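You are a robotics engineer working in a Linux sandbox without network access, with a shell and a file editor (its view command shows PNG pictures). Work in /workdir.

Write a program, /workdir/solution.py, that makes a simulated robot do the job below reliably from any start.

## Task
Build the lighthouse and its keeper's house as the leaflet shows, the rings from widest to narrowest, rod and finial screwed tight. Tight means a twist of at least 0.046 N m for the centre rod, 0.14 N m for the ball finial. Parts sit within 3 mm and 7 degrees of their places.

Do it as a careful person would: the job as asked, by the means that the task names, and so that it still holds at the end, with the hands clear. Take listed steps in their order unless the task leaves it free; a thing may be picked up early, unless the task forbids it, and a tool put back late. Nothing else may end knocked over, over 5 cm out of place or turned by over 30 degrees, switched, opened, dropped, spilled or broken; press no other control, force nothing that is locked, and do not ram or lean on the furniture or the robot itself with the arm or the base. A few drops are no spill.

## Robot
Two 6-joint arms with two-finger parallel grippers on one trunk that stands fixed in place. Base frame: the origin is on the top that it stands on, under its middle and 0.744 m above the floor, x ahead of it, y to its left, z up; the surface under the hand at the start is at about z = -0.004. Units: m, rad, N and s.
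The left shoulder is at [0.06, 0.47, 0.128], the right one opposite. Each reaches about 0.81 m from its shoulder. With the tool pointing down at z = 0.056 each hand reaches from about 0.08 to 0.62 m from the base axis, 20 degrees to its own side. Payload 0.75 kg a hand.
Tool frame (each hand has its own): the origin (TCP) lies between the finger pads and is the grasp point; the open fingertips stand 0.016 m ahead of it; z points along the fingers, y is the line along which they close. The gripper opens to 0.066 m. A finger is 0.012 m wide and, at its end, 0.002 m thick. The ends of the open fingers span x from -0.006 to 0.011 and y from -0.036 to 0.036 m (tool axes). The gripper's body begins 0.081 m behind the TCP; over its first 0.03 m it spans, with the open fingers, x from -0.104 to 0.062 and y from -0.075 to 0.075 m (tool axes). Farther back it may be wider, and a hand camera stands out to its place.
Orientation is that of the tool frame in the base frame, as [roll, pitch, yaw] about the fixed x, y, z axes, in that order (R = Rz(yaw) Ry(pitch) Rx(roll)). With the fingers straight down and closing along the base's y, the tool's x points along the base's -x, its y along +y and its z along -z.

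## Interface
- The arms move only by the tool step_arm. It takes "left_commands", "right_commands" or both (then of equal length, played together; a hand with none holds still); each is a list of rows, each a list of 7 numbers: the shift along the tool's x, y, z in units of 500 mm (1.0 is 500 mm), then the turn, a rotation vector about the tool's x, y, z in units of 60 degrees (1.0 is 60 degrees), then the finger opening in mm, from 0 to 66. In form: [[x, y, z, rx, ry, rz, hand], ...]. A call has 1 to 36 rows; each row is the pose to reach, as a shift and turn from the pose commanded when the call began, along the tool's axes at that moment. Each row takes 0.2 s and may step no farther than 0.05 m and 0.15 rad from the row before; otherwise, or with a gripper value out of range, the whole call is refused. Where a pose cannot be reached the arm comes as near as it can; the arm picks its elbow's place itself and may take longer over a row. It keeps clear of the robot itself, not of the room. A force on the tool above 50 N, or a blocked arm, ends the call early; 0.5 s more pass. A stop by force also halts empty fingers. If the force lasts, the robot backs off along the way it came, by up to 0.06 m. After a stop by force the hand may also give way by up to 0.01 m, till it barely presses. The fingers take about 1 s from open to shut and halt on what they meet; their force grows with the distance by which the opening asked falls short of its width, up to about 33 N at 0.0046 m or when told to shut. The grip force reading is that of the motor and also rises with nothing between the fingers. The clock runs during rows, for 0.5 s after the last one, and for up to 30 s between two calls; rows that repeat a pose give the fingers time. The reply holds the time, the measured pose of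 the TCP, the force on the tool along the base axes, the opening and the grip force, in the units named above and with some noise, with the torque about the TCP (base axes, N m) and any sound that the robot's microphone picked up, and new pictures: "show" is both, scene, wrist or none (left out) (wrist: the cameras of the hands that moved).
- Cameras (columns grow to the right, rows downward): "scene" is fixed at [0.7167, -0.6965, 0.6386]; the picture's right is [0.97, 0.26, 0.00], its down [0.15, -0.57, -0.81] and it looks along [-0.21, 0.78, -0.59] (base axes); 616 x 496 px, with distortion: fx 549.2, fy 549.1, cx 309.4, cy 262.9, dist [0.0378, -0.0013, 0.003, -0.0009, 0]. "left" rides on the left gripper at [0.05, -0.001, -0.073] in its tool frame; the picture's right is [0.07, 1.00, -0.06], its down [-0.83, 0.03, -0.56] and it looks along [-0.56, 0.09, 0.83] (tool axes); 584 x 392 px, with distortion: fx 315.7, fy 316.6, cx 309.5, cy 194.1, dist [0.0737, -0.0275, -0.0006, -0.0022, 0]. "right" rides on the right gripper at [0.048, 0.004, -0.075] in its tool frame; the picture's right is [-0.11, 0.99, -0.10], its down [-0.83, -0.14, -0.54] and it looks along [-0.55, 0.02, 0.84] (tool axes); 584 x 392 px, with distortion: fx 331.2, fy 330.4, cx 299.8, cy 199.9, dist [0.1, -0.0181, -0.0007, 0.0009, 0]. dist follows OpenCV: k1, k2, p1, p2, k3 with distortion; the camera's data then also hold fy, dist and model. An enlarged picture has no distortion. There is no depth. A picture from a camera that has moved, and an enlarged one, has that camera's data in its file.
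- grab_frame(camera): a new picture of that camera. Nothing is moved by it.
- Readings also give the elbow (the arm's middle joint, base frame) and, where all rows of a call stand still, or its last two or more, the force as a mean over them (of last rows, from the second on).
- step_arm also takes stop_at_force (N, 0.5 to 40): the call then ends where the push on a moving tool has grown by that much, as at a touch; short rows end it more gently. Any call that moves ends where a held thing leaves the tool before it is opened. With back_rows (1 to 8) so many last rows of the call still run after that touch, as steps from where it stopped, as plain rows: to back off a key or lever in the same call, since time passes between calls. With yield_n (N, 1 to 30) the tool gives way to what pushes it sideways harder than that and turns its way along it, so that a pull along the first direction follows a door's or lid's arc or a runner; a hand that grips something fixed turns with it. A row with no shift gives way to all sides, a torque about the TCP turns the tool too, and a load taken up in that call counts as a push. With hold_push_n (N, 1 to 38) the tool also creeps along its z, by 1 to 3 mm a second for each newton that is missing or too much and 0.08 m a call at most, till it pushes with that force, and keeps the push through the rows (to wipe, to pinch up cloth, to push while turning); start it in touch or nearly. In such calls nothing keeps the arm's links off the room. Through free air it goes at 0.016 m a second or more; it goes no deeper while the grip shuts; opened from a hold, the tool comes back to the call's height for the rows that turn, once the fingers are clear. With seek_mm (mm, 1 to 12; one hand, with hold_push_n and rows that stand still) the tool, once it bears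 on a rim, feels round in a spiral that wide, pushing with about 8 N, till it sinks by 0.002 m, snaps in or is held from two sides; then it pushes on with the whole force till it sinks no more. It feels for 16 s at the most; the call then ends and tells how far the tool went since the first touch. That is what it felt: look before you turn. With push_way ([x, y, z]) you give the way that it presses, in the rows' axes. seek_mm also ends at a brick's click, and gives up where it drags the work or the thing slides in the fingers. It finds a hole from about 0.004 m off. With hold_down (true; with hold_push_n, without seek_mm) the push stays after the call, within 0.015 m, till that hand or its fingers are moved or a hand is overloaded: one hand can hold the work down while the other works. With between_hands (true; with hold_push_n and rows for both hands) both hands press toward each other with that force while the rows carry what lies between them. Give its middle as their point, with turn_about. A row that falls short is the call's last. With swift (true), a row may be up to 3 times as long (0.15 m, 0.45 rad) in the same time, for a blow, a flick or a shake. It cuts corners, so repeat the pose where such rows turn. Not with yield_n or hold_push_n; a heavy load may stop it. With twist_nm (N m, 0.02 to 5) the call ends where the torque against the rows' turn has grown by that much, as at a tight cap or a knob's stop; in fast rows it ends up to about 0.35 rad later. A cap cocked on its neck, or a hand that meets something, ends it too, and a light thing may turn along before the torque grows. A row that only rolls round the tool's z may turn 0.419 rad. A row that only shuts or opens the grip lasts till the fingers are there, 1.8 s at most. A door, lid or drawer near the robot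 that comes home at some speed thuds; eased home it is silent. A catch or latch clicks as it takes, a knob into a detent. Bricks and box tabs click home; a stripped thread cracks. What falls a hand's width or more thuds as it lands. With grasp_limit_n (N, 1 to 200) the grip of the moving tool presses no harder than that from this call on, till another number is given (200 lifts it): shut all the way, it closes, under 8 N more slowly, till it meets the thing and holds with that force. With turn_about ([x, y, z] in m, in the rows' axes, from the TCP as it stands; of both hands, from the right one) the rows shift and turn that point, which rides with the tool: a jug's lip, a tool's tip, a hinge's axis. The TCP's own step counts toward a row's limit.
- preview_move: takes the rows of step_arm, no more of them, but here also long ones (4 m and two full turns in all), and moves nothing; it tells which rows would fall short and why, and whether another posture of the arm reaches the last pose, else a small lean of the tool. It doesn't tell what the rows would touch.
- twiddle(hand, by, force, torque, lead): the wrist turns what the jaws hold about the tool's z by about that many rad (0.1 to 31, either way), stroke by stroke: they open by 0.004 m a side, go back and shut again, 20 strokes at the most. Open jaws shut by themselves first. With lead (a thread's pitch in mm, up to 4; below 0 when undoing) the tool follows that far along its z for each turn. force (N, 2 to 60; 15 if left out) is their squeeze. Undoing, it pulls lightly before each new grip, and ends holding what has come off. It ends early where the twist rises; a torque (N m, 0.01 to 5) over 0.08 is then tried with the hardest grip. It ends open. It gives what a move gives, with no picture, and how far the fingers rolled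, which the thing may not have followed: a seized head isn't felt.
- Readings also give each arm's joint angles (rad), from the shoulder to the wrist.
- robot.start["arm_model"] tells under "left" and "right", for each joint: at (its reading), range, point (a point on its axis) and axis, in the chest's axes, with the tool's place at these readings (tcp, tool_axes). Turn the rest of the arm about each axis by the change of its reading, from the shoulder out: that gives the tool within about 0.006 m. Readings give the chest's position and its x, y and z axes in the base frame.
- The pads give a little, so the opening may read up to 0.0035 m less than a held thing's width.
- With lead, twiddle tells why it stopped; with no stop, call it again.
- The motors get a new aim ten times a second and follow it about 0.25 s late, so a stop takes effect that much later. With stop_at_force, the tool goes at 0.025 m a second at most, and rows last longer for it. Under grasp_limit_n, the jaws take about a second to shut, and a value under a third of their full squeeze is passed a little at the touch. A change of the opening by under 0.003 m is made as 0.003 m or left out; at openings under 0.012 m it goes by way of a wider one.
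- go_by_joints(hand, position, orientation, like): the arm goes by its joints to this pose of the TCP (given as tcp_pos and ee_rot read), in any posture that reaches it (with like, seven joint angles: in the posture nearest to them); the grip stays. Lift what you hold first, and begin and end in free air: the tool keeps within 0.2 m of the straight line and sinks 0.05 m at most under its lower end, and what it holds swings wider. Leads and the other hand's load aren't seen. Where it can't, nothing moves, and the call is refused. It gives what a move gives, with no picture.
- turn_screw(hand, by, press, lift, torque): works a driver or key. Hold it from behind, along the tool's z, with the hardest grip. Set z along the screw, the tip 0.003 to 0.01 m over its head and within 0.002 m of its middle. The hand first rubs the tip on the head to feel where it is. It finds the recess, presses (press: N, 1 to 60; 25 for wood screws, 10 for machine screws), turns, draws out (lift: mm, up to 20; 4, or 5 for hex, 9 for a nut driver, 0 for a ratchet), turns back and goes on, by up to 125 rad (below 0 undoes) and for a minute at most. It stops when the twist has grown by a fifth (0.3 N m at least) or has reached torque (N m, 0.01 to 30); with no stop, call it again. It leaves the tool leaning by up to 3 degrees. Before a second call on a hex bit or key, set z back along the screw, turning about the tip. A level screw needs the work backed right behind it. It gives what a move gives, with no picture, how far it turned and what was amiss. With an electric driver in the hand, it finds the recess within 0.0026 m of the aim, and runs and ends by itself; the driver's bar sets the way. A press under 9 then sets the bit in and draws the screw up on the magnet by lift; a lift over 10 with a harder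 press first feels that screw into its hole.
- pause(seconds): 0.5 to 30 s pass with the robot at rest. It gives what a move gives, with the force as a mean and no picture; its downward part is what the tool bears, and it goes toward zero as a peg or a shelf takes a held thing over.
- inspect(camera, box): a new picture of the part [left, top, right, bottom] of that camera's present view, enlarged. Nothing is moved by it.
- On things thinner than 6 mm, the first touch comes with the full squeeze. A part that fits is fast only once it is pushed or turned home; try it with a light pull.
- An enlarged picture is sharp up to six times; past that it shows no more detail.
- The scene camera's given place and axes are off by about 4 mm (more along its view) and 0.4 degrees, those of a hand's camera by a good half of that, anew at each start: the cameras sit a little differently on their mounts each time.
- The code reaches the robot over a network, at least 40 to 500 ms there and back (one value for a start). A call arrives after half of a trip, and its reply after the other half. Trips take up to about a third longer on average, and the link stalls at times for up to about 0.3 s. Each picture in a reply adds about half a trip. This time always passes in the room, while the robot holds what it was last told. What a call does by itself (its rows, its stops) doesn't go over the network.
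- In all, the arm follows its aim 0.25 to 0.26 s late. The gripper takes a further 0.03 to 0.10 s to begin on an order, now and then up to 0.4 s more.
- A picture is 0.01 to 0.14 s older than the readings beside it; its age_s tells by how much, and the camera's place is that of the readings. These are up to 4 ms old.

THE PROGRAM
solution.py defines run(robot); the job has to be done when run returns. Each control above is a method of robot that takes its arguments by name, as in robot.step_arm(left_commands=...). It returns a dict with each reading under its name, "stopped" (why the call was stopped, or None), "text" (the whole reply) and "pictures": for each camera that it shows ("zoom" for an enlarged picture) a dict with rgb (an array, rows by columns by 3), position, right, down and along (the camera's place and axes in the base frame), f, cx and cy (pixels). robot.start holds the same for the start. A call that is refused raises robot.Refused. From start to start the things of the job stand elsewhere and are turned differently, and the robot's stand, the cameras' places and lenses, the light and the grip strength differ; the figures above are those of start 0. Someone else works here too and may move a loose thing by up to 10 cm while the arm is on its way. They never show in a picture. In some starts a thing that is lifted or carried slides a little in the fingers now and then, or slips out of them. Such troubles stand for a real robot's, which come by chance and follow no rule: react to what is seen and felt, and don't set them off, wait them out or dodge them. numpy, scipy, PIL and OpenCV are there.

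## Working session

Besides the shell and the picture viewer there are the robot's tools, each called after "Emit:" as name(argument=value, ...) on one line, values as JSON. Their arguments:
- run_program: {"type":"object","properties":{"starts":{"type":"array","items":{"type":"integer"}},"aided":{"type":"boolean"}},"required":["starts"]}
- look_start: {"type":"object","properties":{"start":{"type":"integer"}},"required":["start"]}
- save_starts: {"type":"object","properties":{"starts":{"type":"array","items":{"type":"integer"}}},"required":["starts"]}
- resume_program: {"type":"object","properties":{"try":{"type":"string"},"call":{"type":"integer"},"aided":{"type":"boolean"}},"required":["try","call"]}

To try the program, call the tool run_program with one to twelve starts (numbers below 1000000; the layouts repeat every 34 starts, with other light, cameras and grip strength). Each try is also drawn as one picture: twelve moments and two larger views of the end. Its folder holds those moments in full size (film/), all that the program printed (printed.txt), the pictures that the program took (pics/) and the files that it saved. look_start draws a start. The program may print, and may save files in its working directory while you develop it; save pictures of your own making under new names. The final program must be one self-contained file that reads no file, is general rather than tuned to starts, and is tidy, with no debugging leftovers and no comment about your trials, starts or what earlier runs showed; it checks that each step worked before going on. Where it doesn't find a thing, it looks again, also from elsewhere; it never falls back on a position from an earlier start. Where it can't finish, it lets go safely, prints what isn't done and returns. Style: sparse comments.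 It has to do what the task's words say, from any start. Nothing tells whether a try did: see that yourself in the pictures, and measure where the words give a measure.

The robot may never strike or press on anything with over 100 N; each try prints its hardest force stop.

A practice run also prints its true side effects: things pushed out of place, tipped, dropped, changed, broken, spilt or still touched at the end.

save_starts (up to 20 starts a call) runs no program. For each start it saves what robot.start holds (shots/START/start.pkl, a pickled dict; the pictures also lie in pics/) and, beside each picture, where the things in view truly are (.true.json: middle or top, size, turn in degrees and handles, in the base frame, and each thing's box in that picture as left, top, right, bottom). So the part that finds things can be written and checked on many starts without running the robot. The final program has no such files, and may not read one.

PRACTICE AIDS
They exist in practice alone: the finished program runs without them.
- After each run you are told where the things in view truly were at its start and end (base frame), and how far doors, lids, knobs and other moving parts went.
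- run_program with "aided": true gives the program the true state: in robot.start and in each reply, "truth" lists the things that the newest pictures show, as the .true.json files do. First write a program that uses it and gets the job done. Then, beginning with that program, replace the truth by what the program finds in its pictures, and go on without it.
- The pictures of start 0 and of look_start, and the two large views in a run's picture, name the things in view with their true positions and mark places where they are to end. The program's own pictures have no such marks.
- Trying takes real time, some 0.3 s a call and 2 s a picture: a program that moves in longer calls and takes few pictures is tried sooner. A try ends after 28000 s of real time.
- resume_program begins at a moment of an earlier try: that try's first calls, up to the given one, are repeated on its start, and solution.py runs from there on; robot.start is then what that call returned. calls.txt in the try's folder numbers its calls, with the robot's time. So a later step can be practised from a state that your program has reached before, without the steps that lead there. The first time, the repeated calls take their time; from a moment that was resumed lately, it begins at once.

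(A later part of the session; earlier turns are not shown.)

```bash
cd /workdir && cat src/d_belief.py src/e_view.py
```

```text
def spread(shift, turn):
    """Standard deviations of a pose, from mm and degrees (one figure or three)."""
    return np.r_[np.ones(3) * shift * MM, np.ones(3) * turn * DEG]


class Frame:
    """A pose in the room, or on a parent frame or arm."""

    def __init__(self, value, parent=None):
        self.value, self.parent, self.span = value, parent, None

    @property
    def T(self):
        return self.value if self.parent is None else self.parent.T @ self.value

    def move(self, d):
        self.value = nudged(self.value, d)

    def slopes(self, size):
        """How the pose depends on the filter's state."""
        J, R = np.zeros((6, size)), np.eye(3)
        if self.parent is not None:
            base = self.parent.T
            J, R = carried(self.T[:3, 3] - base[:3, 3]) @ self.parent.slopes(size), base[:3, :3]
        if self.span is not None:
            J[:, self.span] = block_diag(R, R)
        return J


class Scale:
    """Metres for each mm of the drawing."""

    def __init__(self, value):
        self.value, self.span = value, None

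    def move(self, d):
        self.value = self.value * np.exp(d[0])


class Thing(Frame):
    def __init__(self, name, shape, value, scale, parent=None):
        super().__init__(value, parent)
        self.name, self.shape, self.scale = name, shape, scale

    @property
    def root(self):
        """The loose thing that it is part of."""
        return self.parent.root if isinstance(self.parent, Thing) else self

    def at(self, T):
        return Thing(self.name, self.shape, T, Scale(self.scale.value))

    def local(self, P):
        return apply(inv(self.T), P) / self.scale.value

    def point(self, P):
        return apply(self.T, np.asarray(P, float) * self.scale.value)

    def place(self, x=0.0, y=0.0, z=0.0):
        """The pose of a spot on the thing."""
        return self.T @ pose(np.array([x, y, z]) * self.scale.value)

    def hides(self, eye, P, grow):
        return self.shape.hides(self.local(eye), self.local(P), grow)

    def distance(self, P):
        return self.shape.distance(self.local(P)) * self.scale.value


class Belief:
    """A Kalman filter over the poses of things and cameras, the arms' faults and the kit's size."""
    FLOOR = np.r_[spread(0.1, 0.2), 0.003]

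    def __init__(self):
        self.cov, self.nodes = np.zeros((0, 0)), []

    def doubt(self, node, sigma):
        """Enter a node, or forget what was known of it."""
        if node.span is None:
            node.span = slice(len(self.cov), len(self.cov) + len(sigma))
            self.cov = block_diag(self.cov, np.eye(len(sigma)))
            self.nodes.append(node)
        self.fade(node.span, 0.0, sigma)
        return node

    def fade(self, span, keep, sigma):
        self.cov[span, :] *= keep
        self.cov[:, span] *= keep
        self.cov[span, span] += np.diag(np.square(sigma)) * (1 - keep ** 2)

    def loosen(self, node, sigma):
        self.cov[node.span, node.span] += np.diag(np.square(sigma))

    def hang(self, frame, parent, sigma, T=None):
        """Let a frame ride on another parent from now on."""
        frame.value, frame.parent = inv(parent.T) @ (frame.T if T is None else T), parent
        self.doubt(frame, sigma)

    def slopes(self, thing, other):
        n = len(self.cov)
        A = np.zeros((7, n))
        A[:6] = thing.slopes(n) - carried(thing.T[:3, 3] - other.T[:3, 3]) @ other.slopes(n)
        if thing.scale.span is not None:
            A[6, thing.scale.span] = 1
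        return A

    def between(self, thing, other):
        """The covariance of a thing's pose and size as seen from another frame."""
        A = self.slopes(thing, other)
        return A @ self.cov @ A.T + np.diag(self.FLOOR ** 2)

    def learn(self, thing, camera, found, info):
        """Take in a fit: the pose and size that a camera found, and the information behind them."""
        A = self.slopes(thing, camera)
        shared = self.cov @ A.T
        S = A @ shared + np.diag(self.FLOOR ** 2)
        wanted, gain = inv(camera.T) @ found.T, shared @ np.linalg.inv(S)
        slack = np.zeros(7)
        for _ in range(3):
            rest = np.r_[gap(thing.T, camera.T @ wanted), np.log(found.scale.value / thing.scale.value)] - slack
            step = gain @ rest
            slack += rest - A @ step
            for node in self.nodes:
                node.move(step[node.span])
        self.cov -= shared @ np.linalg.solve(np.eye(7) + info @ S, info) @ shared.T
        self.cov = (self.cov + self.cov.T) / 2


class Camera(Frame):
    def __init__(self, name, picture, value, parent=None):
        super().__init__(value, parent)
        self.name, self.size = name, np.array(np.shape(picture['rgb'])[1::-1])
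        self.f, self.centre, self.dist = picture['f'], (picture['cx'], picture['cy']), picture.get('dist', (0, 0))

    def pixels(self, P, T=None):
        """Where points lie in the plain, distorted picture."""
        X = apply(inv(self.T if T is None else T), P)
        xy = (X[:, :2] / np.maximum(X[:, 2:], 0.01)).clip(-1.3, 1.3)
        k1, k2 = self.dist[:2]
        r2 = (xy ** 2).sum(1, keepdims=True)
        return xy * (1 + k1 * r2 + k2 * r2 ** 2) * self.f + self.centre

    def sees(self, P, T=None, border=8):
        uv = self.pixels(P, T)
        return ((uv > border) & (uv < self.size - border)).all(1)

    def box_around(self, P, margin):
        uv = self.pixels(P).clip(0, self.size)
        half = self.size / 2 * np.clip(((np.ptp(uv, axis=0) + 2 * margin) / self.size).max(), 1 / 6, 1)
        middle = ((uv.min(0) + uv.max(0)) / 2).clip(half, self.size - half)
        return [int(round(v)) for v in (*(middle - half), *(middle + half))]


class View:
    """An undistorted picture with its camera's pose."""

    def __init__(self, picture, T):
        self.T = T
        self.f, self.centre = picture['f'], np.array([picture['cx'], picture['cy']])
        self.rgb = np.asarray(picture['rgb'], np.uint8)
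        self.size = np.array(self.rgb.shape[1::-1])
        self.fields = {}

    def project(self, P):
        X = apply(inv(self.T), P)
        return X[..., :2] / np.maximum(X[..., 2:], 1e-3) * self.f + self.centre

    def ray(self, uv):
        d = (np.asarray(uv, float) - self.centre) / self.f
        return np.concatenate([d, np.ones(d.shape[:-1] + (1,))], -1) @ self.T[:3, :3].T

    def on_level(self, uv, z):
        d = self.ray(uv)
        return self.T[:3, 3] + d * (z - self.T[2, 3]) / np.minimum(d[..., 2:], -1e-3)

    def inside(self, uv, border=0):
        return ((uv >= border) & (uv <= self.size - 1 - border)).all(-1)

    def pixels(self, uv):
        flat = np.asarray(uv, np.float32).reshape(len(uv), -1, 2)
        got = cv2.remap(self.rgb, flat[..., 0] - 0.5, flat[..., 1] - 0.5, cv2.INTER_LINEAR,
                        borderMode=cv2.BORDER_REPLICATE)
        return got.reshape(np.shape(uv)[:-1] + (3,)).astype(np.float32)

    def outline(self, thing, others=(), spacing=7.0):
        """The visible edge points of a thing (its own axes), their pixels and normals, and which are outline."""
        eye, scale = self.T[:3, 3], thing.scale.value
        depth = max(np.linalg.norm(thing.point(thing.shape.corners) - eye, axis=1).min(), 0.06)
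        P, t, rim = thing.shape.edges(thing.local(eye), spacing * depth / self.f / scale)
        X = thing.point(P)
        uv = self.project(X)
        d = self.project(thing.point(P + 0.05 * t)) - uv
        ahead = (X - eye) @ self.T[:3, 2]
        keep = self.inside(uv, 4) & (ahead > 0.02) & (np.linalg.norm(d, axis=1) * ahead > 0.01 * scale * self.f)
        if not thing.shape.clear:
            keep[keep] = ~thing.hides(eye, X[keep], -0.25)
        for other in others:
            if keep.any():
                keep[keep] = ~other.hides(eye, X[keep] + unit(eye - X[keep]) * 2.5 * MM, 0.7)
        return P[keep], uv[keep], unit(d[keep])[:, ::-1] * (1, -1), rim[keep]

    def in_front(self, thing, others, margin):
        """Those of the others that may hide some of the thing."""
        box_of = self.project(thing.point(thing.shape.corners))
        low, high = box_of.min(0) - margin, box_of.max(0) + margin
        spans = [(other, self.project(other.point(other.shape.corners))) for other in others]
        return [other for other, uv in spans if other.name != thing.name and not other.shape.clear
                and (uv.max(0) > low).all() and (uv.min(0) < high).all()]

    def edge_hits(self, uv, normal, reach):
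        """For each point the offsets of the best colour edges along its normal, and their worth."""
        steps = np.arange(-reach - 6, reach + 7)
        side = normal[:, ::-1] * (1, -1)
        line = uv[:, None] + steps[None, :, None] * normal[:, None]
        profile = sum(self.pixels(line + k * side[:, None]) for k in (-2, -1, 0, 1, 2)) / 5
        profile = np.sqrt(profile + 12) * 22
        slope = (2 * (profile[:, 3:-1] - profile[:, 1:-3]) + profile[:, 4:] - profile[:, :-4]) / 8
        g = np.linalg.norm(slope, axis=2)
        a, b, c = g[:, :-2], g[:, 1:-1], g[:, 2:]
        peak = np.where((b > a) & (b >= c) & self.inside(line[:, 3:-3], 2), b, 0)
        offset = steps[3:-3] + 0.5 * (a - c) / np.minimum(a - 2 * b + c, -1e-6)
        best = np.argsort(-peak, axis=1)[:, :5]
        strength = np.take_along_axis(peak, best, 1)
        offset, way = np.take_along_axis(offset, best, 1), unit(np.take_along_axis(slope[:, 1:-1], best[..., None], 1))
        # A sharpened picture has a weaker edge of the opposite sense on each side of a true one.
        halo = ((abs(offset[:, None] - offset[..., None]) < 4.5) & (way @ way.transpose(0, 2, 1) < -0.7)
                & (strength[:, None] > 1.7 * strength[..., None])).any(2)
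        worth = strength ** 3 / (strength ** 3 + 7.0 ** 3) * (strength / (strength[:, :1] + 1e-6)) ** 0.7
        return offset.clip(-reach - 4, reach + 4), worth * np.where(halo, 0.25, 1)

    def field(self, shrink):
        """Edge direction (as a doubled angle) and sureness at each pixel of the shrunken picture."""
        if shrink not in self.fields:
            small = cv2.resize(self.rgb, None, fx=1 / shrink, fy=1 / shrink, interpolation=cv2.INTER_AREA)
            small = cv2.GaussianBlur(np.sqrt(small.astype(np.float32) + 12) * 22, (0, 0), 0.6)
            gx, gy = (cv2.Sobel(small, cv2.CV_32F, k, 1 - k, scale=1 / 8) for k in (1, 0))
            xx, xy, yy = (gx * gx).sum(2), (gx * gy).sum(2), (gy * gy).sum(2)
            self.fields[shrink] = cv2.GaussianBlur(np.dstack([xx - yy, 2 * xy]) / (xx + yy + 50)[..., None],
                                                   (0, 0), 0.7)
        return self.fields[shrink]

    def match(self, uv, normal, reach, shrink):
        """How well an outline fits at each shift within reach, as a map with no shift in its middle."""
        field, n = self.field(shrink), int(np.ceil(reach / shrink))
        cell = np.floor(uv / shrink).astype(int)
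        low, high = cell.min(0), cell.max(0)
        pattern = np.zeros((*(high - low + 1)[::-1], 2), np.float32)
        doubled = np.c_[normal[:, 0] ** 2 - normal[:, 1] ** 2, 2 * normal[:, 0] * normal[:, 1]]
        np.add.at(pattern, tuple((cell - low).T[::-1]), doubled / len(uv))
        shift = np.float32([[1, 0, n - low[0]], [0, 1, n - low[1]]])
        window = cv2.warpAffine(field, shift, tuple(int(v) for v in high - low + 1 + 2 * n), flags=cv2.INTER_NEAREST)
        return cv2.matchTemplate(window, pattern, cv2.TM_CCORR)

    def best_shifts(self, uv, normal, reach, count):
        shrink = 2 if reach < 40 else 3
        score = self.match(uv, normal, reach, shrink)
        n = len(score) // 2
        grid = np.arange(-n, n + 1) / n
        score = score * (1 - 0.15 * (grid[:, None] ** 2 + grid ** 2))
        return [(cell - n) * shrink for cell, _ in peaks(score, 3, count)]


def joined(views):
    """One view made of several from the same place."""
    f = views[0].f
    low = np.min([-view.centre * f / view.f for view in views], axis=0)
    size = np.max([(view.size - view.centre) * f / view.f for view in views], axis=0) - low
    total = np.zeros((int(size[1]), int(size[0]), 4), np.float32)
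    for view in views:
        k = f / view.f
        ramps = [np.minimum(np.arange(n), np.arange(n)[::-1]).clip(0, 12) for n in view.size]
        weight = np.outer(ramps[1], ramps[0]).astype(np.float32)[..., None]
        shift = (0.5 - view.centre) * k - low - 0.5
        total += cv2.warpAffine(np.dstack([view.rgb * weight, weight]), np.c_[k * np.eye(2), shift], total.shape[1::-1])
    rgb = total[..., :3] / np.maximum(total[..., 3:], 1e-3)
    return View(dict(rgb=rgb.round(), f=f, cx=-low[0], cy=-low[1]), views[0].T)


def peaks(score, apart, count):
    """The highest local maxima as ((column, row), value)."""
    rows, columns = np.nonzero(score >= cv2.dilate(score, np.ones((2 * apart + 1,) * 2, np.uint8)))
    order = np.argsort(-score[rows, columns])[:count]
    return [(np.array([columns[k], rows[k]]), float(score[rows[k], columns[k]])) for k in order]


def camera_pose(picture):
    axes = np.column_stack([picture['right'], picture['down'], picture['along']])
    return pose(picture['position'], Rotation.from_matrix(axes).as_matrix())


class Fit:
    """A copy of a thing, moved till its edges lie on those of a picture; S is the covariance of its prior."""

    def __init__(self, view, thing, S, others, reaches, shift=(0, 0)):
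        self.thing, self.prior, weights = thing.at(thing.T), thing.T, np.linalg.inv(S)
        self.share = self.count = self.surprise = 0.0
        middle = thing.point(thing.shape.corners.mean(0))
        slopes = np.vstack([self.slopes(view, np.array([middle]), n[None]) for n in np.eye(2)])
        offset = S @ slopes.T @ np.linalg.solve(slopes @ S @ slopes.T + np.eye(2), shift)
        self.put(thing, offset)
        for reach in reaches:
            P, uv, normal, rim = view.outline(self.thing, others)
            if len(P) < 8:
                return
            hits, worth = view.edge_hits(uv, normal, reach)
            outward = np.sign(((uv - view.project(self.thing.point(P * (0, 0, 0.5) + (0, 0, 0.5 * P[:, 2].mean()))))
                               * normal).sum(1)) * rim
            for blur in np.geomspace(reach / 2, max(reach / 6, 0.9), 4):
                X = self.thing.point(P)
                pixel = (X - view.T[:3, 3]) @ view.T[:3, 2] / view.f
                miss = hits - ((view.project(X) - uv) * normal).sum(1)[:, None]
                like = worth * np.exp(-0.5 * (miss / blur) ** 2)
                total = like.sum(1)
                weight = total / (total + 0.15) / (0.2 + 0.6 * blur ** 2 + (0.15 * MM / pixel) ** 2)
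                weight *= min(1, 80 / len(P))
                J = np.c_[self.slopes(view, X, normal), outward * (0.25 + 0.1 * MM / pixel)]
                H, b = J.T @ (J * weight[:, None]), J.T @ (weight * (like * miss).sum(1) / (total + 1e-9))
                swell = H[:7, 7] / (H[7, 7] + 1)
                self.info = H[:7, :7] - np.outer(swell, H[:7, 7])
                offset = offset + np.linalg.solve(self.info + weights, b[:7] - swell * b[7] - weights @ offset)
                self.put(thing, offset)
        near = worth * (np.abs(miss) < 1.2 + 0.2 * MM / pixel[:, None])
        self.share, self.count = float(np.minimum(1, 1.5 * near.max(1)).mean()), len(P)
        self.surprise = float(offset @ weights @ offset)

    @property
    def merit(self):
        return self.share - 0.008 * self.surprise

    def put(self, thing, offset):
        self.thing.value = nudged(thing.T, offset)
        self.thing.scale.value = thing.scale.value * np.exp(offset[6])

    def slopes(self, view, X, normal):
        """How far each point moves along its normal in the picture, by the thing's nudge and growth."""
        pixel = (X - view.T[:3, 3]) @ view.T[:3, 2] / view.f
        slope = np.c_[normal, -(normal * (view.project(X) - view.centre)).sum(1) / view.f] / pixel[:, None]
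        slope, arm = slope @ view.T[:3, :3].T, X - self.thing.T[:3, 3]
        turn, axis = cross(arm, slope), self.thing.T[:3, 2] * (not self.thing.shape.lines)
        return np.c_[slope, turn - np.outer(turn @ axis, axis), (slope * arm).sum(1)]


def track(view, thing, S, others):
    """The best fit of a thing near where it is expected."""
    corners = thing.point(thing.shape.corners)
    middle = corners.mean(0)
    across = view.T[:3, :2].T @ carried(middle - thing.T[:3, 3])[:3]
    pixels = view.f / norm(middle - view.T[:3, 3])
    reach = min(3.5 * np.sqrt(np.linalg.eigvalsh(across @ S[:6, :6] @ across.T)[-1]) * pixels, 200)
    others = view.in_front(thing, others, reach)
    warp = 2 * np.sqrt(np.trace(S[3:, 3:])) * np.linalg.norm(corners - middle, axis=1).max() * pixels
    reaches = (16, 9, 5, 4) if warp > 12 else (9, 5, 4)
    fits = [Fit(view, thing, S, others, reaches)]
    _, uv, normal, _ = view.outline(thing, others, 5.0)
    if reach > 6 and len(uv) >= 8:
        fits += [Fit(view, thing, S, others, reaches, shift) for shift in view.best_shifts(uv, normal, reach, 2)]
    return max(fits, key=lambda fit: fit.merit)
```

```bash
cd /workdir && cat src/e_zfind.py src/f_arm.py
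```

```text
TINTS = {'mat': 'teal', 'rock': 'grey', 'spruce': 'green', 'house': 'white', 'roof': 'red', 'chimney': 'red',
         'rod': 'gold', 'gallery': 'dark', 'lens': 'gold', 'glazing': 'wire', 'cap': 'dark', 'finial': 'gold',
         **{name: ('red', 'white')[k % 2] for k, name in enumerate(RINGS)}}


class Chart:
    """A view redrawn as a map of the table, with a layer for each of the kit's colours."""
    STEP, CORNER, SIZE = 2.5 * MM, np.array([0.05, -0.75]), (340, 600)

    def __init__(self, view, level, screens, wanted):
        cells = np.indices(self.SIZE).transpose(1, 2, 0) * self.STEP + self.CORNER
        cells = np.dstack([cells, np.full(self.SIZE, level)])
        uv = view.project(cells).clip(-9, 9999).astype(np.float32)
        free = np.ones(view.rgb.shape[:2], np.float32)
        for thing in screens:
            for hull in thing.shape.hulls:
                X = thing.point(hull.points)
                if ((X - view.T[:3, 3]) @ view.T[:3, 2] > 0.01).all():
                    cv2.fillConvexPoly(free, cv2.convexHull(view.project(X).astype(np.int32)), 0)
        self.seen = cv2.remap(free, uv, None, cv2.INTER_NEAREST) * wanted(cells.reshape(-1, 3)).reshape(self.SIZE)
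        r, g, b = cv2.split(cv2.GaussianBlur(view.rgb.astype(np.float32), (0, 0), 0.7))
        most, least = np.maximum(np.maximum(r, g), b) + 20, np.minimum(np.minimum(r, g), b) + 20
        usual = (cv2.remap(most, uv, None, cv2.INTER_NEAREST) * self.seen).sum() / (self.seen.sum() + 1) + 1
        pixels = view.f * self.STEP / (1.3 * (view.T[2, 3] - level))
        thin = np.ones((2 * int(0.7 * pixels) + 3,) * 2, np.uint8)
        layers = {'red': (3 * (r - np.maximum(g, b) - np.maximum(g - b, 0) / 2) / most).clip(0.3, 1.3),
                  'gold': (3 * (np.minimum(r, g) - b) / most).clip(0.6, 2),
                  'green': (4 * (g - np.maximum(r, b)) / most).clip(0, 1),
                  'teal': (3 * (np.minimum(g, b) - r) / most).clip(-0.3, 0.7),
                  'grey': (5 * least / most).clip(3.6, 4.6), 'white': (1.5 * least / usual + 1.5 * least / most).clip(1.9, 3.3),
                  'dark': np.log(usual / most).clip(0, 1.3),
                  'wire': (6 * cv2.morphologyEx(np.log(most), cv2.MORPH_BLACKHAT, thin)).clip(0, 4)}
        self.layers = {tint: cv2.remap(cv2.blur(layer, (int(pixels) + 1,) * 2), uv, None, cv2.INTER_LINEAR) * self.seen
                       for tint, layer in layers.items()}

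    def contrast(self, tint, footprint):
        """At each cell, by how much a footprint laid there has more of a colour than its surroundings."""
        cells = footprint[:, ::-1] / self.STEP
        half = np.ceil(abs(cells).max(0)).astype(int) + 8
        inner = np.zeros(2 * half[::-1] + 1, np.float32)
        cv2.fillConvexPoly(inner, cv2.convexHull((cells + half).round().astype(np.int32)), 1)
        away = cv2.distanceTransform((inner == 0).astype(np.uint8), cv2.DIST_L2, 3)
        means, shares = [], []
        for kernel in (inner, ((away > 2) & (away < 7)).astype(np.float32)):
            total, share = (cv2.filter2D(layer, -1, kernel / kernel.sum(), borderType=cv2.BORDER_CONSTANT)
                            for layer in (self.layers[tint], self.seen))
            means.append(total / np.maximum(share, 0.05))
            shares.append(share)
        return (means[0] - means[1]) * np.minimum(1, 1.3 * shares[0]) * (shares[0] > 0.4) * (shares[1] > 0.2)

    def blobs(self, tint, footprints, count):
        """The likeliest spots as (position, contrast for each footprint)."""
        scores = np.array([self.contrast(tint, footprint) for footprint in footprints])
        return [(cell[::-1] * self.STEP + self.CORNER, scores[:, cell[1], cell[0]])
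                for cell, value in peaks(scores.max(0), 7, count) if value > 0.1]


def teal_only(view):
    """The view with the mat in pure teal and all else in red."""
    r, g, b = cv2.split(cv2.GaussianBlur(view.rgb.astype(np.float32), (0, 0), 0.8))
    grey = (128 + 2500 * (np.minimum(g, b) - r) / (g + 20)).clip(0, 255)
    return View(dict(rgb=np.dstack([255 - grey, grey, grey]), f=view.f, cx=view.centre[0], cy=view.centre[1]), view.T)


def ways_to_lie(name, upset):
    """Poses in which a part may rest over the origin: as laid out, or upset."""
    shape = shape_of(name)
    if name == 'mat':
        turns = [rz(a) for a in np.arange(-30, 31, 2) * DEG]
    elif name == 'rod':
        turns = [rz(a) @ ry(90 * DEG) for a in np.arange(0, 360, 3) * DEG]
    elif name == 'rock':
        turns = [rz(a) for a in np.arange(0, 360, 6) * DEG]
    else:
        downs = [-EZ] if not upset else SIDES.get(name, [EX, EZ])
        turns = [rz(a) @ swing(unit(down), -EZ) for down in downs
                 for a in np.arange(0, 1 if name not in SQUARE and abs(down[2]) == 1 else 360, 15) * DEG]
    middle = (shape.corners.min(0) + shape.corners.max(0)) / 2
    lift = 10 if name == 'rod' and not upset else 0
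    return [pose(KIT_SCALE * np.r_[-(R @ middle)[:2], lift - (shape.corners @ R[2]).min()], R) for R in turns]


class Setback(Exception):
    """A step did not work; it may on another attempt."""


class Arm:
    """One arm: where its readings put it, where it truly is, and how to move it finely.

    The joints stick, so each stays put till its aim has crossed a band; aims are set at the band's edge."""
    FAULTS = np.r_[spread(3, (0.3, 0.3, 0.1)), np.full(3, 3 * MM), 0.015, 0.02, 0.025, 0.05, 0.04, 0.05,
                   np.full(6, 0.012), 0, 0.002, 0.004, 0.012, 0.012, 0, np.full(6, 0.004)]
    STIFFNESS = np.array([165.0, 210, 420, 60, 100, 20])
    USUAL = np.array([0.6, 0.3, 1.4, 0.0, 1.0, 0.0])

    def __init__(self, robot, side, belief):
        self.robot, self.side, self.belief = robot, side, belief
        start = robot.start
        self.chain = Chain(start['arm_model'][side], np.array(start['chest position']))
        self.real = copy.copy(self.chain)
        self.value, self.span = np.zeros(len(self.FAULTS)), None
        belief.doubt(self, self.FAULTS)
        self.q = np.array(start[side + '_joint angles'])[Chain.JOINTS]
        self.edges = np.zeros((2, 6))
        self.opening, self.limit, self.held, self.stance = 66.0, 200.0, None, None
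        self.take(start)
        self.aim, self.commanded, self.adrift = self.q.copy(), self.reading, True
        self.trunk = Thing('trunk', TRUNK, pose(self.chain.shoulder), Scale(MM))
        mount = inv(self.reading) @ camera_pose(start['pictures'][side])
        self.camera = belief.doubt(Camera(side, start['pictures'][side], mount, self), spread(2.5, 0.3))

    def take(self, reply):
        side, before = self.side, self.q
        self.reading = pose(reply[side + '_tcp_pos'], Rotation.from_euler('xyz', reply[side + '_ee_rot']).as_matrix())
        self.q = self.chain.refine(np.array(reply[side + '_joint angles'])[Chain.JOINTS], self.reading)
        self.width, self.squeeze = reply[side + '_width'] / MM, reply[side + '_finger_force']
        self.force = np.array(reply[side + '_contact_force'])
        moved = norm(self.q - before)
        keep = np.exp(-0.5 * (moved / 0.6) ** 2 - moved / 5)
        self.belief.fade(slice(self.span.stop - 6, self.span.stop), keep, self.FAULTS[-6:])
        self.value = np.r_[self.value[:-6], keep * self.value[-6:]]
        self.move(0)

    def move(self, d):
        self.value = self.value + d
        self.real.lengths = self.chain.lengths + self.value[6:9]
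        self.base = nudged(pose(self.chain.shoulder), self.value[:6]) @ pose(-self.chain.shoulder)
        self.T = self.true_pose(self.q)

    @property
    def empty(self):
        return self.width < 5 or self.squeeze < 2

    def causes(self, q):
        return np.hstack([np.eye(6), np.diag(q - self.USUAL), np.diag(self.chain.gravity(q)), np.eye(6)])

    def bent(self, q):
        return q + self.causes(q) @ self.value[9:]

    def true_pose(self, q):
        return self.base @ self.real.fk(self.bent(q))

    def slopes(self, size):
        q = self.bent(self.q)
        T, points, _ = self.real.frames(q)
        J = np.zeros((6, size))
        links = np.vstack([unit([points[2] - points[1], points[3] - points[2], T[:3, 2]]).T, np.zeros((3, 3))])
        J[:, self.span] = np.hstack([carried(T[:3, 3] - points[0]), links, self.real.jacobian(q) @ self.causes(self.q)])
        return J

    def postures(self, T):
        """The readings at which the tool is truly at T."""
        found = []
        for true in self.real.ik(inv(self.base) @ T):
            q = 2 * true - self.bent(true)
            found.append(q + true - self.bent(q))
        return found

    def near(self, T, q=None):
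        """The posture for T that follows on from q, or None."""
        q = self.q if q is None else q
        found = [q + wrap(p - q) for p in self.postures(T)]
        best = min(found, key=lambda p: norm(p - q), default=None)
        return best if best is not None and self.room(best) > 0 else None

    def room(self, q):
        """How far the posture is from the joints' ends and from a straight elbow."""
        return min(np.minimum(q - self.chain.low, self.chain.high - q).min() - 0.06,
                   0.7 * (q[2] - self.chain.crank - 0.14))

    def strain(self, q):
        """How awkward a posture is: near a limit, with a straight wrist, or twisted."""
        return ((0.12 / (self.room(q) + 0.02)) ** 2 + (0.33 / (abs(q[4]) + 0.01)) ** 4
                + 0.08 * q[3] ** 2 + 0.02 * q[5] ** 2)

    def parts(self, q=None, opening=None):
        """Fingers, palm, forearm and upper arm, now or in another posture."""
        T, points, axes = self.real.frames(self.bent(self.q if q is None else q))
        opening = round(2 * (self.width if opening is None else opening)) / 2
        links = [pose(points[k], np.c_[cross(axes[1], z), axes[1], z])
                 for k in (2, 1) for z in [unit(points[k + 1] - points[k])]]
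        return [Thing(f'{self.side} {name}', shape, self.base @ at, Scale(MM)) for name, shape, at in
                zip(('fingers', 'palm', 'forearm', 'upper arm'), (finger_shape(opening), PALM, FOREARM, UPPER_ARM),
                    (T, T, *links))]

    def line(self, T, step=0.012, start=None):
        """Postures along the straight way to T, or None."""
        q = self.q if start is None else start
        first = self.true_pose(q)
        d = gap(first, T)
        n, path = int(max(norm(d[:3]) / step, norm(d[3:]) / (5 * step))) + 2, []
        for k in range(n):
            q = self.near(nudged(first, d * np.sin((k + 1) / n * np.pi / 2)), q)
            if q is None:
                return None
            path.append(q)
        return path

    def glide(self, T, step=0.012, learn=0.15):
        path = self.line(T, step)
        if path is None:
            raise Setback(f'the {self.side} arm does not reach so far')
        self.follow(path + path[-1:], learn)

    def grip(self, opening, limit=None):
        self.opening = opening
        options = {} if limit in (None, self.limit) else {'grasp_limit_n': limit}
        self.limit = limit or self.limit
        self.send([self.aim] * 3, **options)

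    def lean_on(self, force):
        """The lead of the aims that presses straight down with so many newtons."""
        return -force * self.chain.jacobian(self.q)[2] / self.STIFFNESS

    def press(self, force):
        """Press down for a moment."""
        rest, push = self.aim, self.lean_on(force)
        self.send([rest + share * push for share in (0.3, 0.6, 0.85, 1, 1, 1, 0.6, 0.2, 0)])

    def band(self, q):
        """The lead of the aim at which each joint begins to move down, and up."""
        load = self.chain.gravity(q)
        middle = load * (0, -0.003, -0.0019, 0, 0, 0)
        half = np.array([0.003, 0.006, 0.009, 0.004, 0.005, 0.004]) + abs(load) * (0, 0.00165, 0, 0, 0, 0)
        return np.array([middle - half, middle + half]) + self.edges

    def send(self, aims, **options):
        """Play joint aims as rows."""
        poses, last = [], self.aim
        for aim in aims:
            step = gap(self.chain.fk(last), self.chain.fk(aim))
            n = int(max(norm(step[:3]) / 0.045, norm(step[3:]) / 0.135, abs(aim - last).max() / 0.2)) + 1
            poses += [last + (aim - last) * (k + 1) / n for k in range(n)]
            last = aim
        for first in range(0, len(poses), 36):
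            batch = poses[first:first + 36]
            moves = [inv(self.commanded) @ self.chain.fk(aim) for aim in batch]
            rows = [[*map(float, np.r_[D[:3, 3] / 0.5, rotvec(D[:3, :3]) / (60 * DEG)]), float(self.opening)]
                    for D in moves]
            reply = self.robot.step_arm(**{self.side + '_commands': rows}, **options)
            self.aim, self.commanded = batch[-1], self.chain.fk(batch[-1])
            self.take(reply)
            if reply['stopped'] or 'out of reach' in reply['text']:
                self.aim, self.commanded, self.adrift = self.q.copy(), self.reading, True
                raise Setback(f'the {self.side} arm was stopped on its way')

    def follow(self, path, learn=0.15):
        """Lead the joints through the postures of a path."""
        aims, last, lead = [], self.q, self.aim - self.q
        way = np.zeros(6)
        for q in path:
            moving = abs(q - last) > 0.0008
            turned = moving & (np.sign(q - last) != way)
            way = np.where(moving, np.sign(q - last), way)
            band = self.band(q)
            before, lead = lead, np.where(way > 0, band[1], np.where(way < 0, band[0], lead))
            if (abs(lead - before) * turned > 0.008).any():
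                aims.append(last + lead)
            aims.append(q + lead)
            last = np.where(moving, q, last)
        self.send(aims)
        short = learn * np.clip(path[-1] - self.q, -0.012, 0.012) * (not self.adrift)
        self.edges += short * np.array([np.where(way < 0, 1, 0.5), np.where(way > 0, 1, 0.5)]) * abs(way)
        self.edges = np.clip(self.edges, -0.025, 0.025)

    def jump(self, q):
        """Go to a posture by the robot's own joint move, which also pins down what is commanded."""
        T = self.chain.fk(q)
        reply = self.robot.go_by_joints(hand=self.side, position=T[:3, 3].tolist(), like=np.insert(q, 2, 0).tolist(),
                                        orientation=Rotation.from_matrix(T[:3, :3]).as_euler('xyz').tolist())
        self.aim, self.commanded, self.adrift = q.copy(), T, False
        self.take(reply)
```

```bash
cd /workdir && cat src/g_cell.py src/h_plan.py
```

```text
IN_HAND = spread((3, 0.3, 3), (1, 7, 1))


class Cell:
    """The robot and what stands before it: looking, and moving clear of things."""

    def __init__(self, robot):
        self.robot, self.belief = robot, Belief()
        self.arms = [Arm(robot, side, self.belief) for side in ('left', 'right')]
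        picture = robot.start['pictures']['scene']
        self.scene = self.belief.doubt(Camera('scene', picture, camera_pose(picture)), spread(7, 0.55))
        self.scale = self.belief.doubt(Scale(KIT_SCALE), [0.035])
        self.table = self.belief.doubt(Frame(pose(-MAT * EZ)), spread((0.01, 0.01, 6), (0.1, 0.1, 0.001)))
        self.things = {}
        self.random = np.random.default_rng(0)

    def other(self, arm):
        return self.arms[arm is self.arms[0]]

    def model(self, name, T):
        return Thing(name, shape_of(name), T, Scale(MM) if name == 'leaflet' else self.scale)

    def put(self, name, T, sigma, parent=None):
        if name not in self.things:
            self.things[name] = self.model(name, T)
        self.belief.hang(self.things[name], parent or self.table, sigma, T)
        return self.things[name]

    def off_mat(self, P):
        """How far outside the mat's outline each point lies."""
        mat = self.things['mat']
        return (abs(mat.local(P)[:, :2]) - mat.shape.corners[:, :2].max(0)).max(1) * mat.scale.value

    def screens(self, camera):
        """Whatever may hide a thing from this camera."""
        parts = [part for arm in self.arms for part in arm.parts()[:1 if arm.camera is camera else 4]]
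        return parts + list(self.things.values())

    def snap(self, camera, box):
        return View(self.robot.inspect(camera=camera.name, box=box)['pictures']['zoom'], camera.T)

    def overview(self, camera):
        return self.snap(camera, [0, 0, *camera.size.tolist()])

    def panorama(self, camera, points, tiles):
        """Enlarged pictures of all the tiles that hold some of the points, joined into one view."""
        uv = camera.pixels(points)
        size = camera.size * min(1, 1.08 / tiles)
        corners = itertools.product(*(np.linspace(0, camera.size[k] - size[k], tiles) for k in (0, 1)))
        views = [self.snap(camera, [int(round(v)) for v in (*low, *(low + size))]) for low in map(np.array, corners)
                 if ((uv >= low) & (uv <= low + size)).all(1).any()]
        return joined(views)

    def look(self, camera, things, points=None):
        """Take a picture of the things and learn from it; gives the names of those that were found."""
        points = np.vstack([thing.point(thing.shape.corners) for thing in things]) if points is None else points
        doubt = max(np.sqrt(np.trace(self.belief.between(thing, camera)[:3, :3])) for thing in things)
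        away = np.linalg.norm(points - camera.T[:3, 3], axis=1).min()
        view = self.snap(camera, camera.box_around(points, (2 * doubt + 4 * MM) / away * camera.f))
        return {thing.name for thing in things if self.study(camera, view, thing)}

    def study(self, camera, view, thing):
        """Fit a thing where it is expected or, if that fits badly, as if it had been nudged."""
        view.T, screens = camera.T, self.screens(camera)
        fit = track(view, thing, self.belief.between(thing, camera), screens)
        loose = thing.root
        if fit.merit < 0.75 and fit.count >= 12 and loose.span is not None:
            sure = self.belief.cov.copy()
            self.belief.loosen(loose, spread((7, 7, 0), (0, 0, 5)) if loose.parent is self.table else IN_HAND)
            second = track(view, thing, self.belief.between(thing, camera), screens)
            if second.merit > max(fit.merit + 0.15, 0.62) and second.count >= 20:
                fit = second
            else:
                self.belief.cov = sure
        if fit.share > 0.5 and fit.surprise < 30 and fit.count >= 12:
            self.belief.learn(thing, camera, fit.thing, fit.info)
            return fit

    def sight(self, camera, points, things, T=None):
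        """The share of the points that nothing but the things themselves hides from a camera."""
        T = camera.T if T is None else T
        free = camera.sees(points, T)
        for screen in self.screens(camera):
            if screen not in things and screen.name != 'mat' and free.any():
                if screen.name.startswith(camera.name):
                    screen = screen.at(T @ inv(camera.value))
                free &= ~screen.hides(T[:3, 3], points + unit(T[:3, 3] - points) * 4 * MM, 0)
        return free.mean()

    def regard(self, things, points):
        """Look at some things with each camera that has the points in sight; gives the names found."""
        cameras = sorted([self.scene] + [arm.camera for arm in self.arms], key=lambda c: -norm(c.T[:3, 3] - points[0]))
        return {name for camera in cameras if self.sight(camera, points, things) > 0.3
                for name in self.look(camera, things, points)}

    def level(self, P):
        """The height of the mat or the table under each point."""
        return self.table.T[2, 3] + MAT * (self.off_mat(P) < 3 * MM if 'mat' in self.things else 1)

    def obstacles(self, arm, without=(), arms=True):
        things = [thing for thing in self.things.values()
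                  if thing is not arm.held and thing not in without and thing.name != 'mat']
        things += self.other(arm).parts(opening=66) if arms else []
        return Obstacles(things + [self.other(arm).trunk], self.level)

    def travel(self, arm, goal):
        """Take the arm to a posture, by way of others if need be."""
        obstacles = self.obstacles(arm)

        def room(q):
            return obstacles.room(arm, q, max(arm.width, arm.opening), arm.held)

        start, ends = arm.q, (min(room(arm.q), 0.03), min(room(goal), 0.03))

        def between(a, b):
            tips = [arm.chain.fk(q)[:3, 3] for q in (a, (a + b) / 2, b)]
            n = int(max(abs(b - a).max() / 0.07, (norm(tips[1] - tips[0]) + norm(tips[2] - tips[1])) / 0.02)) + 2
            return [a + (b - a) * (k + 1) / n for k in range(n)]

        def clear(a, b):
            return all(room(q) > min(0.028, ends[0] - 0.002 + 0.04 * norm(q - start),
                                     ends[1] - 0.002 + 0.04 * norm(q - goal))
                       for q in sorted(between(a, b), key=lambda _: self.random.random()))

        def raised(q, by):
            return q - np.array([0, by, 0, 0, -0.6 * by * np.sign(q[4]), 0])

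        ways = [[]] + [[raised(q, by) for q in at] for by in (0.12, 0.25, 0.45) for at in ([start], [goal], [start, goal])]
        for attempt in range(150):
            if attempt < len(ways):
                way = ways[attempt]
            else:
                via = (start + goal) / 2 + self.random.normal(0, (0.3, 0.25, 0.3, 0.2, 0.2, 0.3)) - (0, 0.4, 0, 0, 0, 0)
                way = [raised(start, self.random.uniform(0, 0.3)), via, raised(goal, self.random.uniform(0, 0.3))]
            stops = [start] + way + [goal]
            if all(arm.room(q) > -0.03 for q in way) and all(clear(a, b) for a, b in zip(stops, stops[1:])):
                path = np.array([start] + [q for a, b in zip(stops, stops[1:]) for q in between(a, b)])
                n = int(len(path) * 0.75) + 3
                at = (1 - np.cos(np.arange(1, n + 1) / n * np.pi)) / 2 * (len(path) - 1)
                eased = np.column_stack([np.interp(at, np.arange(len(path)), joint) for joint in path.T])
                arm.follow(list(eased) + [goal])
                if arm.adrift or norm(gap(arm.reading, arm.chain.fk(goal)) / spread(8, 3)) > 1:
                    arm.jump(goal + arm.band(goal).mean(0))
                return
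        raise Setback(f'no clear way for the {arm.side} arm')

    def withdraw(self, arm):
        """Back a hand out of whatever it is close to."""
        obstacles = self.obstacles(arm)
        paths = [arm.line(shifted(arm.T, up * EZ - back * arm.T[:3, 2]), 0.006)
                 for up, back in ((0.03, 0.03), (0.04, 0), (0.01, 0.04), (0, 0.04), (0.015, 0))]
        if any(paths):
            arm.follow(max(filter(None, paths),
                           key=lambda path: np.mean([obstacles.room(arm, q, arm.width, arm.held) for q in path])))

    def parked(self, arm):
        return arm.postures(pose((0.28, np.sign(arm.chain.shoulder[1]) * 0.52, 0.32), hand_axes(0, 0.3)))[0]

    def park(self, arm):
        if norm(arm.q - self.parked(arm)) > 0.2:
            self.travel(arm, self.parked(arm))


class Obstacles:
    """Points on all that an arm must keep clear of, and the level under it."""

    def __init__(self, things, level):
        self.points = np.vstack([thing.point(thing.shape.skin) for thing in things])
        self.level = level

    def gap_to(self, thing, within=0.035):
        corners = thing.point(thing.shape.corners)
        near = self.points[((self.points > corners.min(0) - within) & (self.points < corners.max(0) + within)).all(1)]
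        return thing.distance(near).min(initial=min(within, (corners[:, 2] - self.level(corners)).min()))

    def room(self, arm, q, opening, load=None, fingers=0.0):
        """The least clearance in a posture; so much more is granted to the fingers."""
        parts = arm.parts(q, opening)
        gaps = [self.gap_to(part) + more for part, more in zip(parts, (fingers, 0, -0.004, -0.004))]
        if load:
            gaps.append(self.gap_to(load.at(parts[0].T @ load.value)))
        if norm(parts[0].T[:3, 3] - arm.chain.shoulder) < 0.36:
            palm = parts[1].point(PALM.corners)
            gaps += [arm.trunk.distance(palm).min() - 0.036, parts[3].distance(palm).min() - 0.06]
        return min(gaps)


# The fingertips' heights over a part's foot, the best first; how far ahead of the TCP its axis lies; its width (mm).
HOLDS = {'spruce': ((3.5, 7), 7, 31.8), 'house': ((9, 16), 2, 42), 'roof': ((3.5, 8), 6, 56),
         'chimney': ((4, 8), 8, 16.8), 'rod': ((125, 100, 150, 175, 80), 8, 11.8), 'gallery': ((2,), 9, 56),
         'lens': ((8, 12), 7, 22.7), 'glazing': ((15, 20), 6, 35.2), 'cap': ((2.2, 4), 10, 44),
         'finial': ((6, 9), 8, 22.2), **{name: ((6, 12), 6, 57 - 3.2 * k) for k, name in enumerate(RINGS)}}
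LEANS = np.array([30, 42, 18, 52, 58, 5, -15, -30, -42, 70, -58, -70, 82, -82, 94, -94, 104]) * DEG
SWING_STEP = 6 * DEG


class Hold:
    """How the tool sits on a part, but for the turns that leave the part the same."""

    def __init__(self, name, T, width, cost=0.0):
        self.T, self.width, self.cost = T, width, cost
        self.turns = np.arange(0, 360, 180 if name in SQUARE else 6 if name == 'rod' else 12) * DEG

    def grasp(self, turn):
        return pose(R=rz(turn)) @ self.T


def pinch(heading, lean, floor, depth):
    """The tool's pose on an upright part."""
    R = hand_axes(heading, lean)
    tip = min(R[2] @ (x, 0, 16 - depth) for x in (-4.9, 4.9))
    return pose(((floor - tip) * EZ - R @ (1.4, 0, depth)) * MM, R)


def holds_for(thing, lying):
    """All holds in which the part clears the palm, the best first."""
    (floors, depth, width), name, holds = HOLDS[thing.name], thing.name, []
    sides = {'house': [(0, 42, 0), (90, 52, 0)], 'roof': [(90, 56, 0), (0, 50, 2.5)]}.get(name, [(0, width, 0)])
    depth = max(depth, 18.5 - width / 2) if lying else depth
    for (heading, width, extra), (k, floor), (m, lean) in itertools.product(sides, enumerate(floors), enumerate(LEANS)):
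        T = pinch(heading * DEG, lean, 1.6 if extra else floor, depth)
        if PALM.distance(apply(inv(T), thing.shape.skin * thing.scale.value) / MM).min() > 3 and not (extra and k):
            holds.append(Hold(name, T, width * thing.scale.value / MM, extra + 0.5 * k + 0.12 * m))
    return sorted(holds, key=lambda hold: hold.cost)


def backed_off(T, by=0.025):
    return shifted(T, by * (EZ - T[:3, 2]))


class Berth:
    """A pose at which a part is taken or left, and the ways for the arms to get there.

    The part comes down from a height of run; if it slides, it can be let go above its place."""

    def __init__(self, cell, thing, T, run=0.0, slides=False, spares=(16, 9)):
        self.thing, self.T, self.run, self.slides, self.spares = thing, T, run, slides, spares
        self.obstacles = {arm: cell.obstacles(arm, [thing], arms=False) for arm in cell.arms}
        foot = thing.at(T).point(thing.shape.corners)
        self.lying = abs(T[2, 2]) < 0.7 and (foot[:, 2] - cell.level(foot)).min() < 5 * MM
        self.known = {}

    def paths(self, arm, tool):
        """For each posture that serves: its strain, and the postures from the berth up."""
        if norm(apply(tool, (0, 0, -0.2)) - arm.chain.shoulder) > 0.615 or tool[2, 2] > 0.3:
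            return
        poses = [shifted(tool, h * EZ) for h in np.linspace(0, self.run, int(np.ceil(self.run / 0.024)) + 1)]
        for q in arm.postures(backed_off(poses[-1])):
            path = [q if arm.room(q) > 0 else None]
            for T in poses[::-1]:
                path.append(None if path[-1] is None else arm.near(T, path[-1]))
            if path[-1] is not None:
                yield max(arm.strain(q) for q in path), path[::-1]

    def best(self, arm, hold, least=0.006):
        """The cheapest stance with this hold, or None."""
        key = (arm, hold.T.round(4).tobytes(), least)
            options = [(*option, grasp) for grasp in map(hold.grasp, hold.turns)
                       for option in self.paths(arm, self.T @ grasp)]
            best = None
            for strain, path, grasp in sorted(options, key=lambda option: option[0]):
                for k, spare in enumerate(self.spares):
                    if strain + k + 0.35 < (best.cost if best else 12):
                        stance = self.stance(arm, grasp, path, hold.width, spare, strain + k, least)
                        if stance and (best is None or stance.cost < best.cost):
                            best = stance
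            self.known[key] = best

    def stance(self, arm, grasp, path, width, spare, cost, least):
        opening, rooms = min(width + spare, 66), []
        for q in path[::-1] if self.slides else path:
            room = self.obstacles[arm].room(arm, q, opening, fingers=0.005)
            if room < least:
                break
            rooms.append(room)
        if len(rooms) < (min(5, len(path)) if self.slides else len(path)):
            return None
        drop = self.run * (len(path) - len(rooms)) / max(len(path) - 2, 1)
        cost += 0.012 / np.mean(rooms) + 8 * drop + (drop > 0.07)
        return SimpleNamespace(arm=arm, site=self.T, grasp=grasp, path=path, width=width, opening=opening, drop=drop,
                               cost=cost)


def transfer(cell, source, target, barred=(), bound=np.inf):
    """The cheapest way to bring a part from one berth to another in one hold: its cost, and the stance to take it."""
    best = (bound, None)
    first, second = sorted((target, source), key=lambda berth: -len(berth.known))
    for hold, arm in itertools.product(holds_for(source.thing, source.lying), cell.arms):
        cost = hold.cost + 1.5 * sum(arm is other and norm(hold.T[2] - T[2]) < 0.1 for other, T in barred)
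        if cost + 1 < best[0] and first.best(arm, hold) and cost + first.best(arm, hold).cost + 0.5 < best[0]:
            if second.best(arm, hold):
                cost += first.best(arm, hold).cost + second.best(arm, hold).cost
                best = min(best, (cost, source.best(arm, hold)), key=lambda option: option[0])
    return best


def free_berths(cell, thing):
    """Free spots on the mat at which a part can be stood, those that both arms reach first."""
    mat, spots, taken = cell.things['mat'], [], []
    others = cell.obstacles(cell.arms[0], [thing], arms=False).points
    others = others[others[:, 2] < mat.T[2, 3] + 0.1, :2]
    radius = np.linalg.norm(thing.shape.corners[:, :2], axis=1).max()
    for x, y in itertools.product(np.linspace(-1, 1, 21) * (143 - radius), range(-360, 361, 12)):
        T = mat.place(x, y, 6.7)
        free = np.linalg.norm(others - T[:2, 3], axis=1).min() - radius * thing.scale.value
        if free > 0.009:
            spots.append((max(norm(T[:3, 3] - arm.chain.shoulder) for arm in cell.arms) - 2 * min(free, 0.03), T))
    for _, T in sorted(spots, key=lambda spot: spot[0]):
        if all(norm(T[:3, 3] - other) > 0.025 for other in taken):
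            taken.append(T[:3, 3])
            for yaw in np.arange(0, 180, 22.5) * DEG if thing.name in SQUARE else [0]:
                yield Berth(cell, thing, T @ pose(R=rz(yaw)), 0.01, spares=(12,))


def route(cell, source, target, barred=()):
    """The stance in which to take a part, and where to bring it: to the target, or first to a spot between."""
    cost, stance = transfer(cell, source, target, barred)
    best, found = (cost, stance, target), 0
    if cost > 6.5 and source.thing.name != 'rod':
        for berth in itertools.islice(free_berths(cell, source.thing), 160 if source.thing.name in SQUARE else 40):
            second, onward = transfer(cell, berth, target, bound=best[0] - 3)
            if onward:
                cost, stance = transfer(cell, source, berth, barred, best[0] - second - 2)
                best = (cost + second + 2, stance, berth) if stance else best
            found += best[1] is not None
            if found > 12:
                break
    if best[1] is None:
        raise Setback(f'no hand can bring the {source.thing.name} to its place')
    return best[1:]


def widest_swing(cell, thing, floor, depth, opening):
    """The arm and the grasps, clockwise, of the longest stroke round an upright part, and a posture to begin in."""
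    best = (0, None, [], None)
    for arm in cell.arms:
        obstacles = cell.obstacles(arm, [thing], arms=False)
        for lean in np.arange(0, 85, 10) * DEG:
            runs = []
            for heading in np.arange(4 * np.pi, 0, -SWING_STEP):
                grasp = pinch(heading, lean, floor, depth)
                postures = [q for q in arm.postures(thing.T @ grasp) if arm.room(q) > 0.12 and abs(q[4]) > 0.35
                            and obstacles.room(arm, q, opening, fingers=0.012) > 0.014]
                runs = [next((run for run in runs if norm(q - run[-1][1]) < 0.8), []) + [(grasp, q)] for q in postures]
                for run in runs:
                    if len(run) - lean > best[0]:
                        best = (len(run) - lean, arm, [grasp for grasp, _ in run], run[len(run) // 2][1])
    return best[1:]
```

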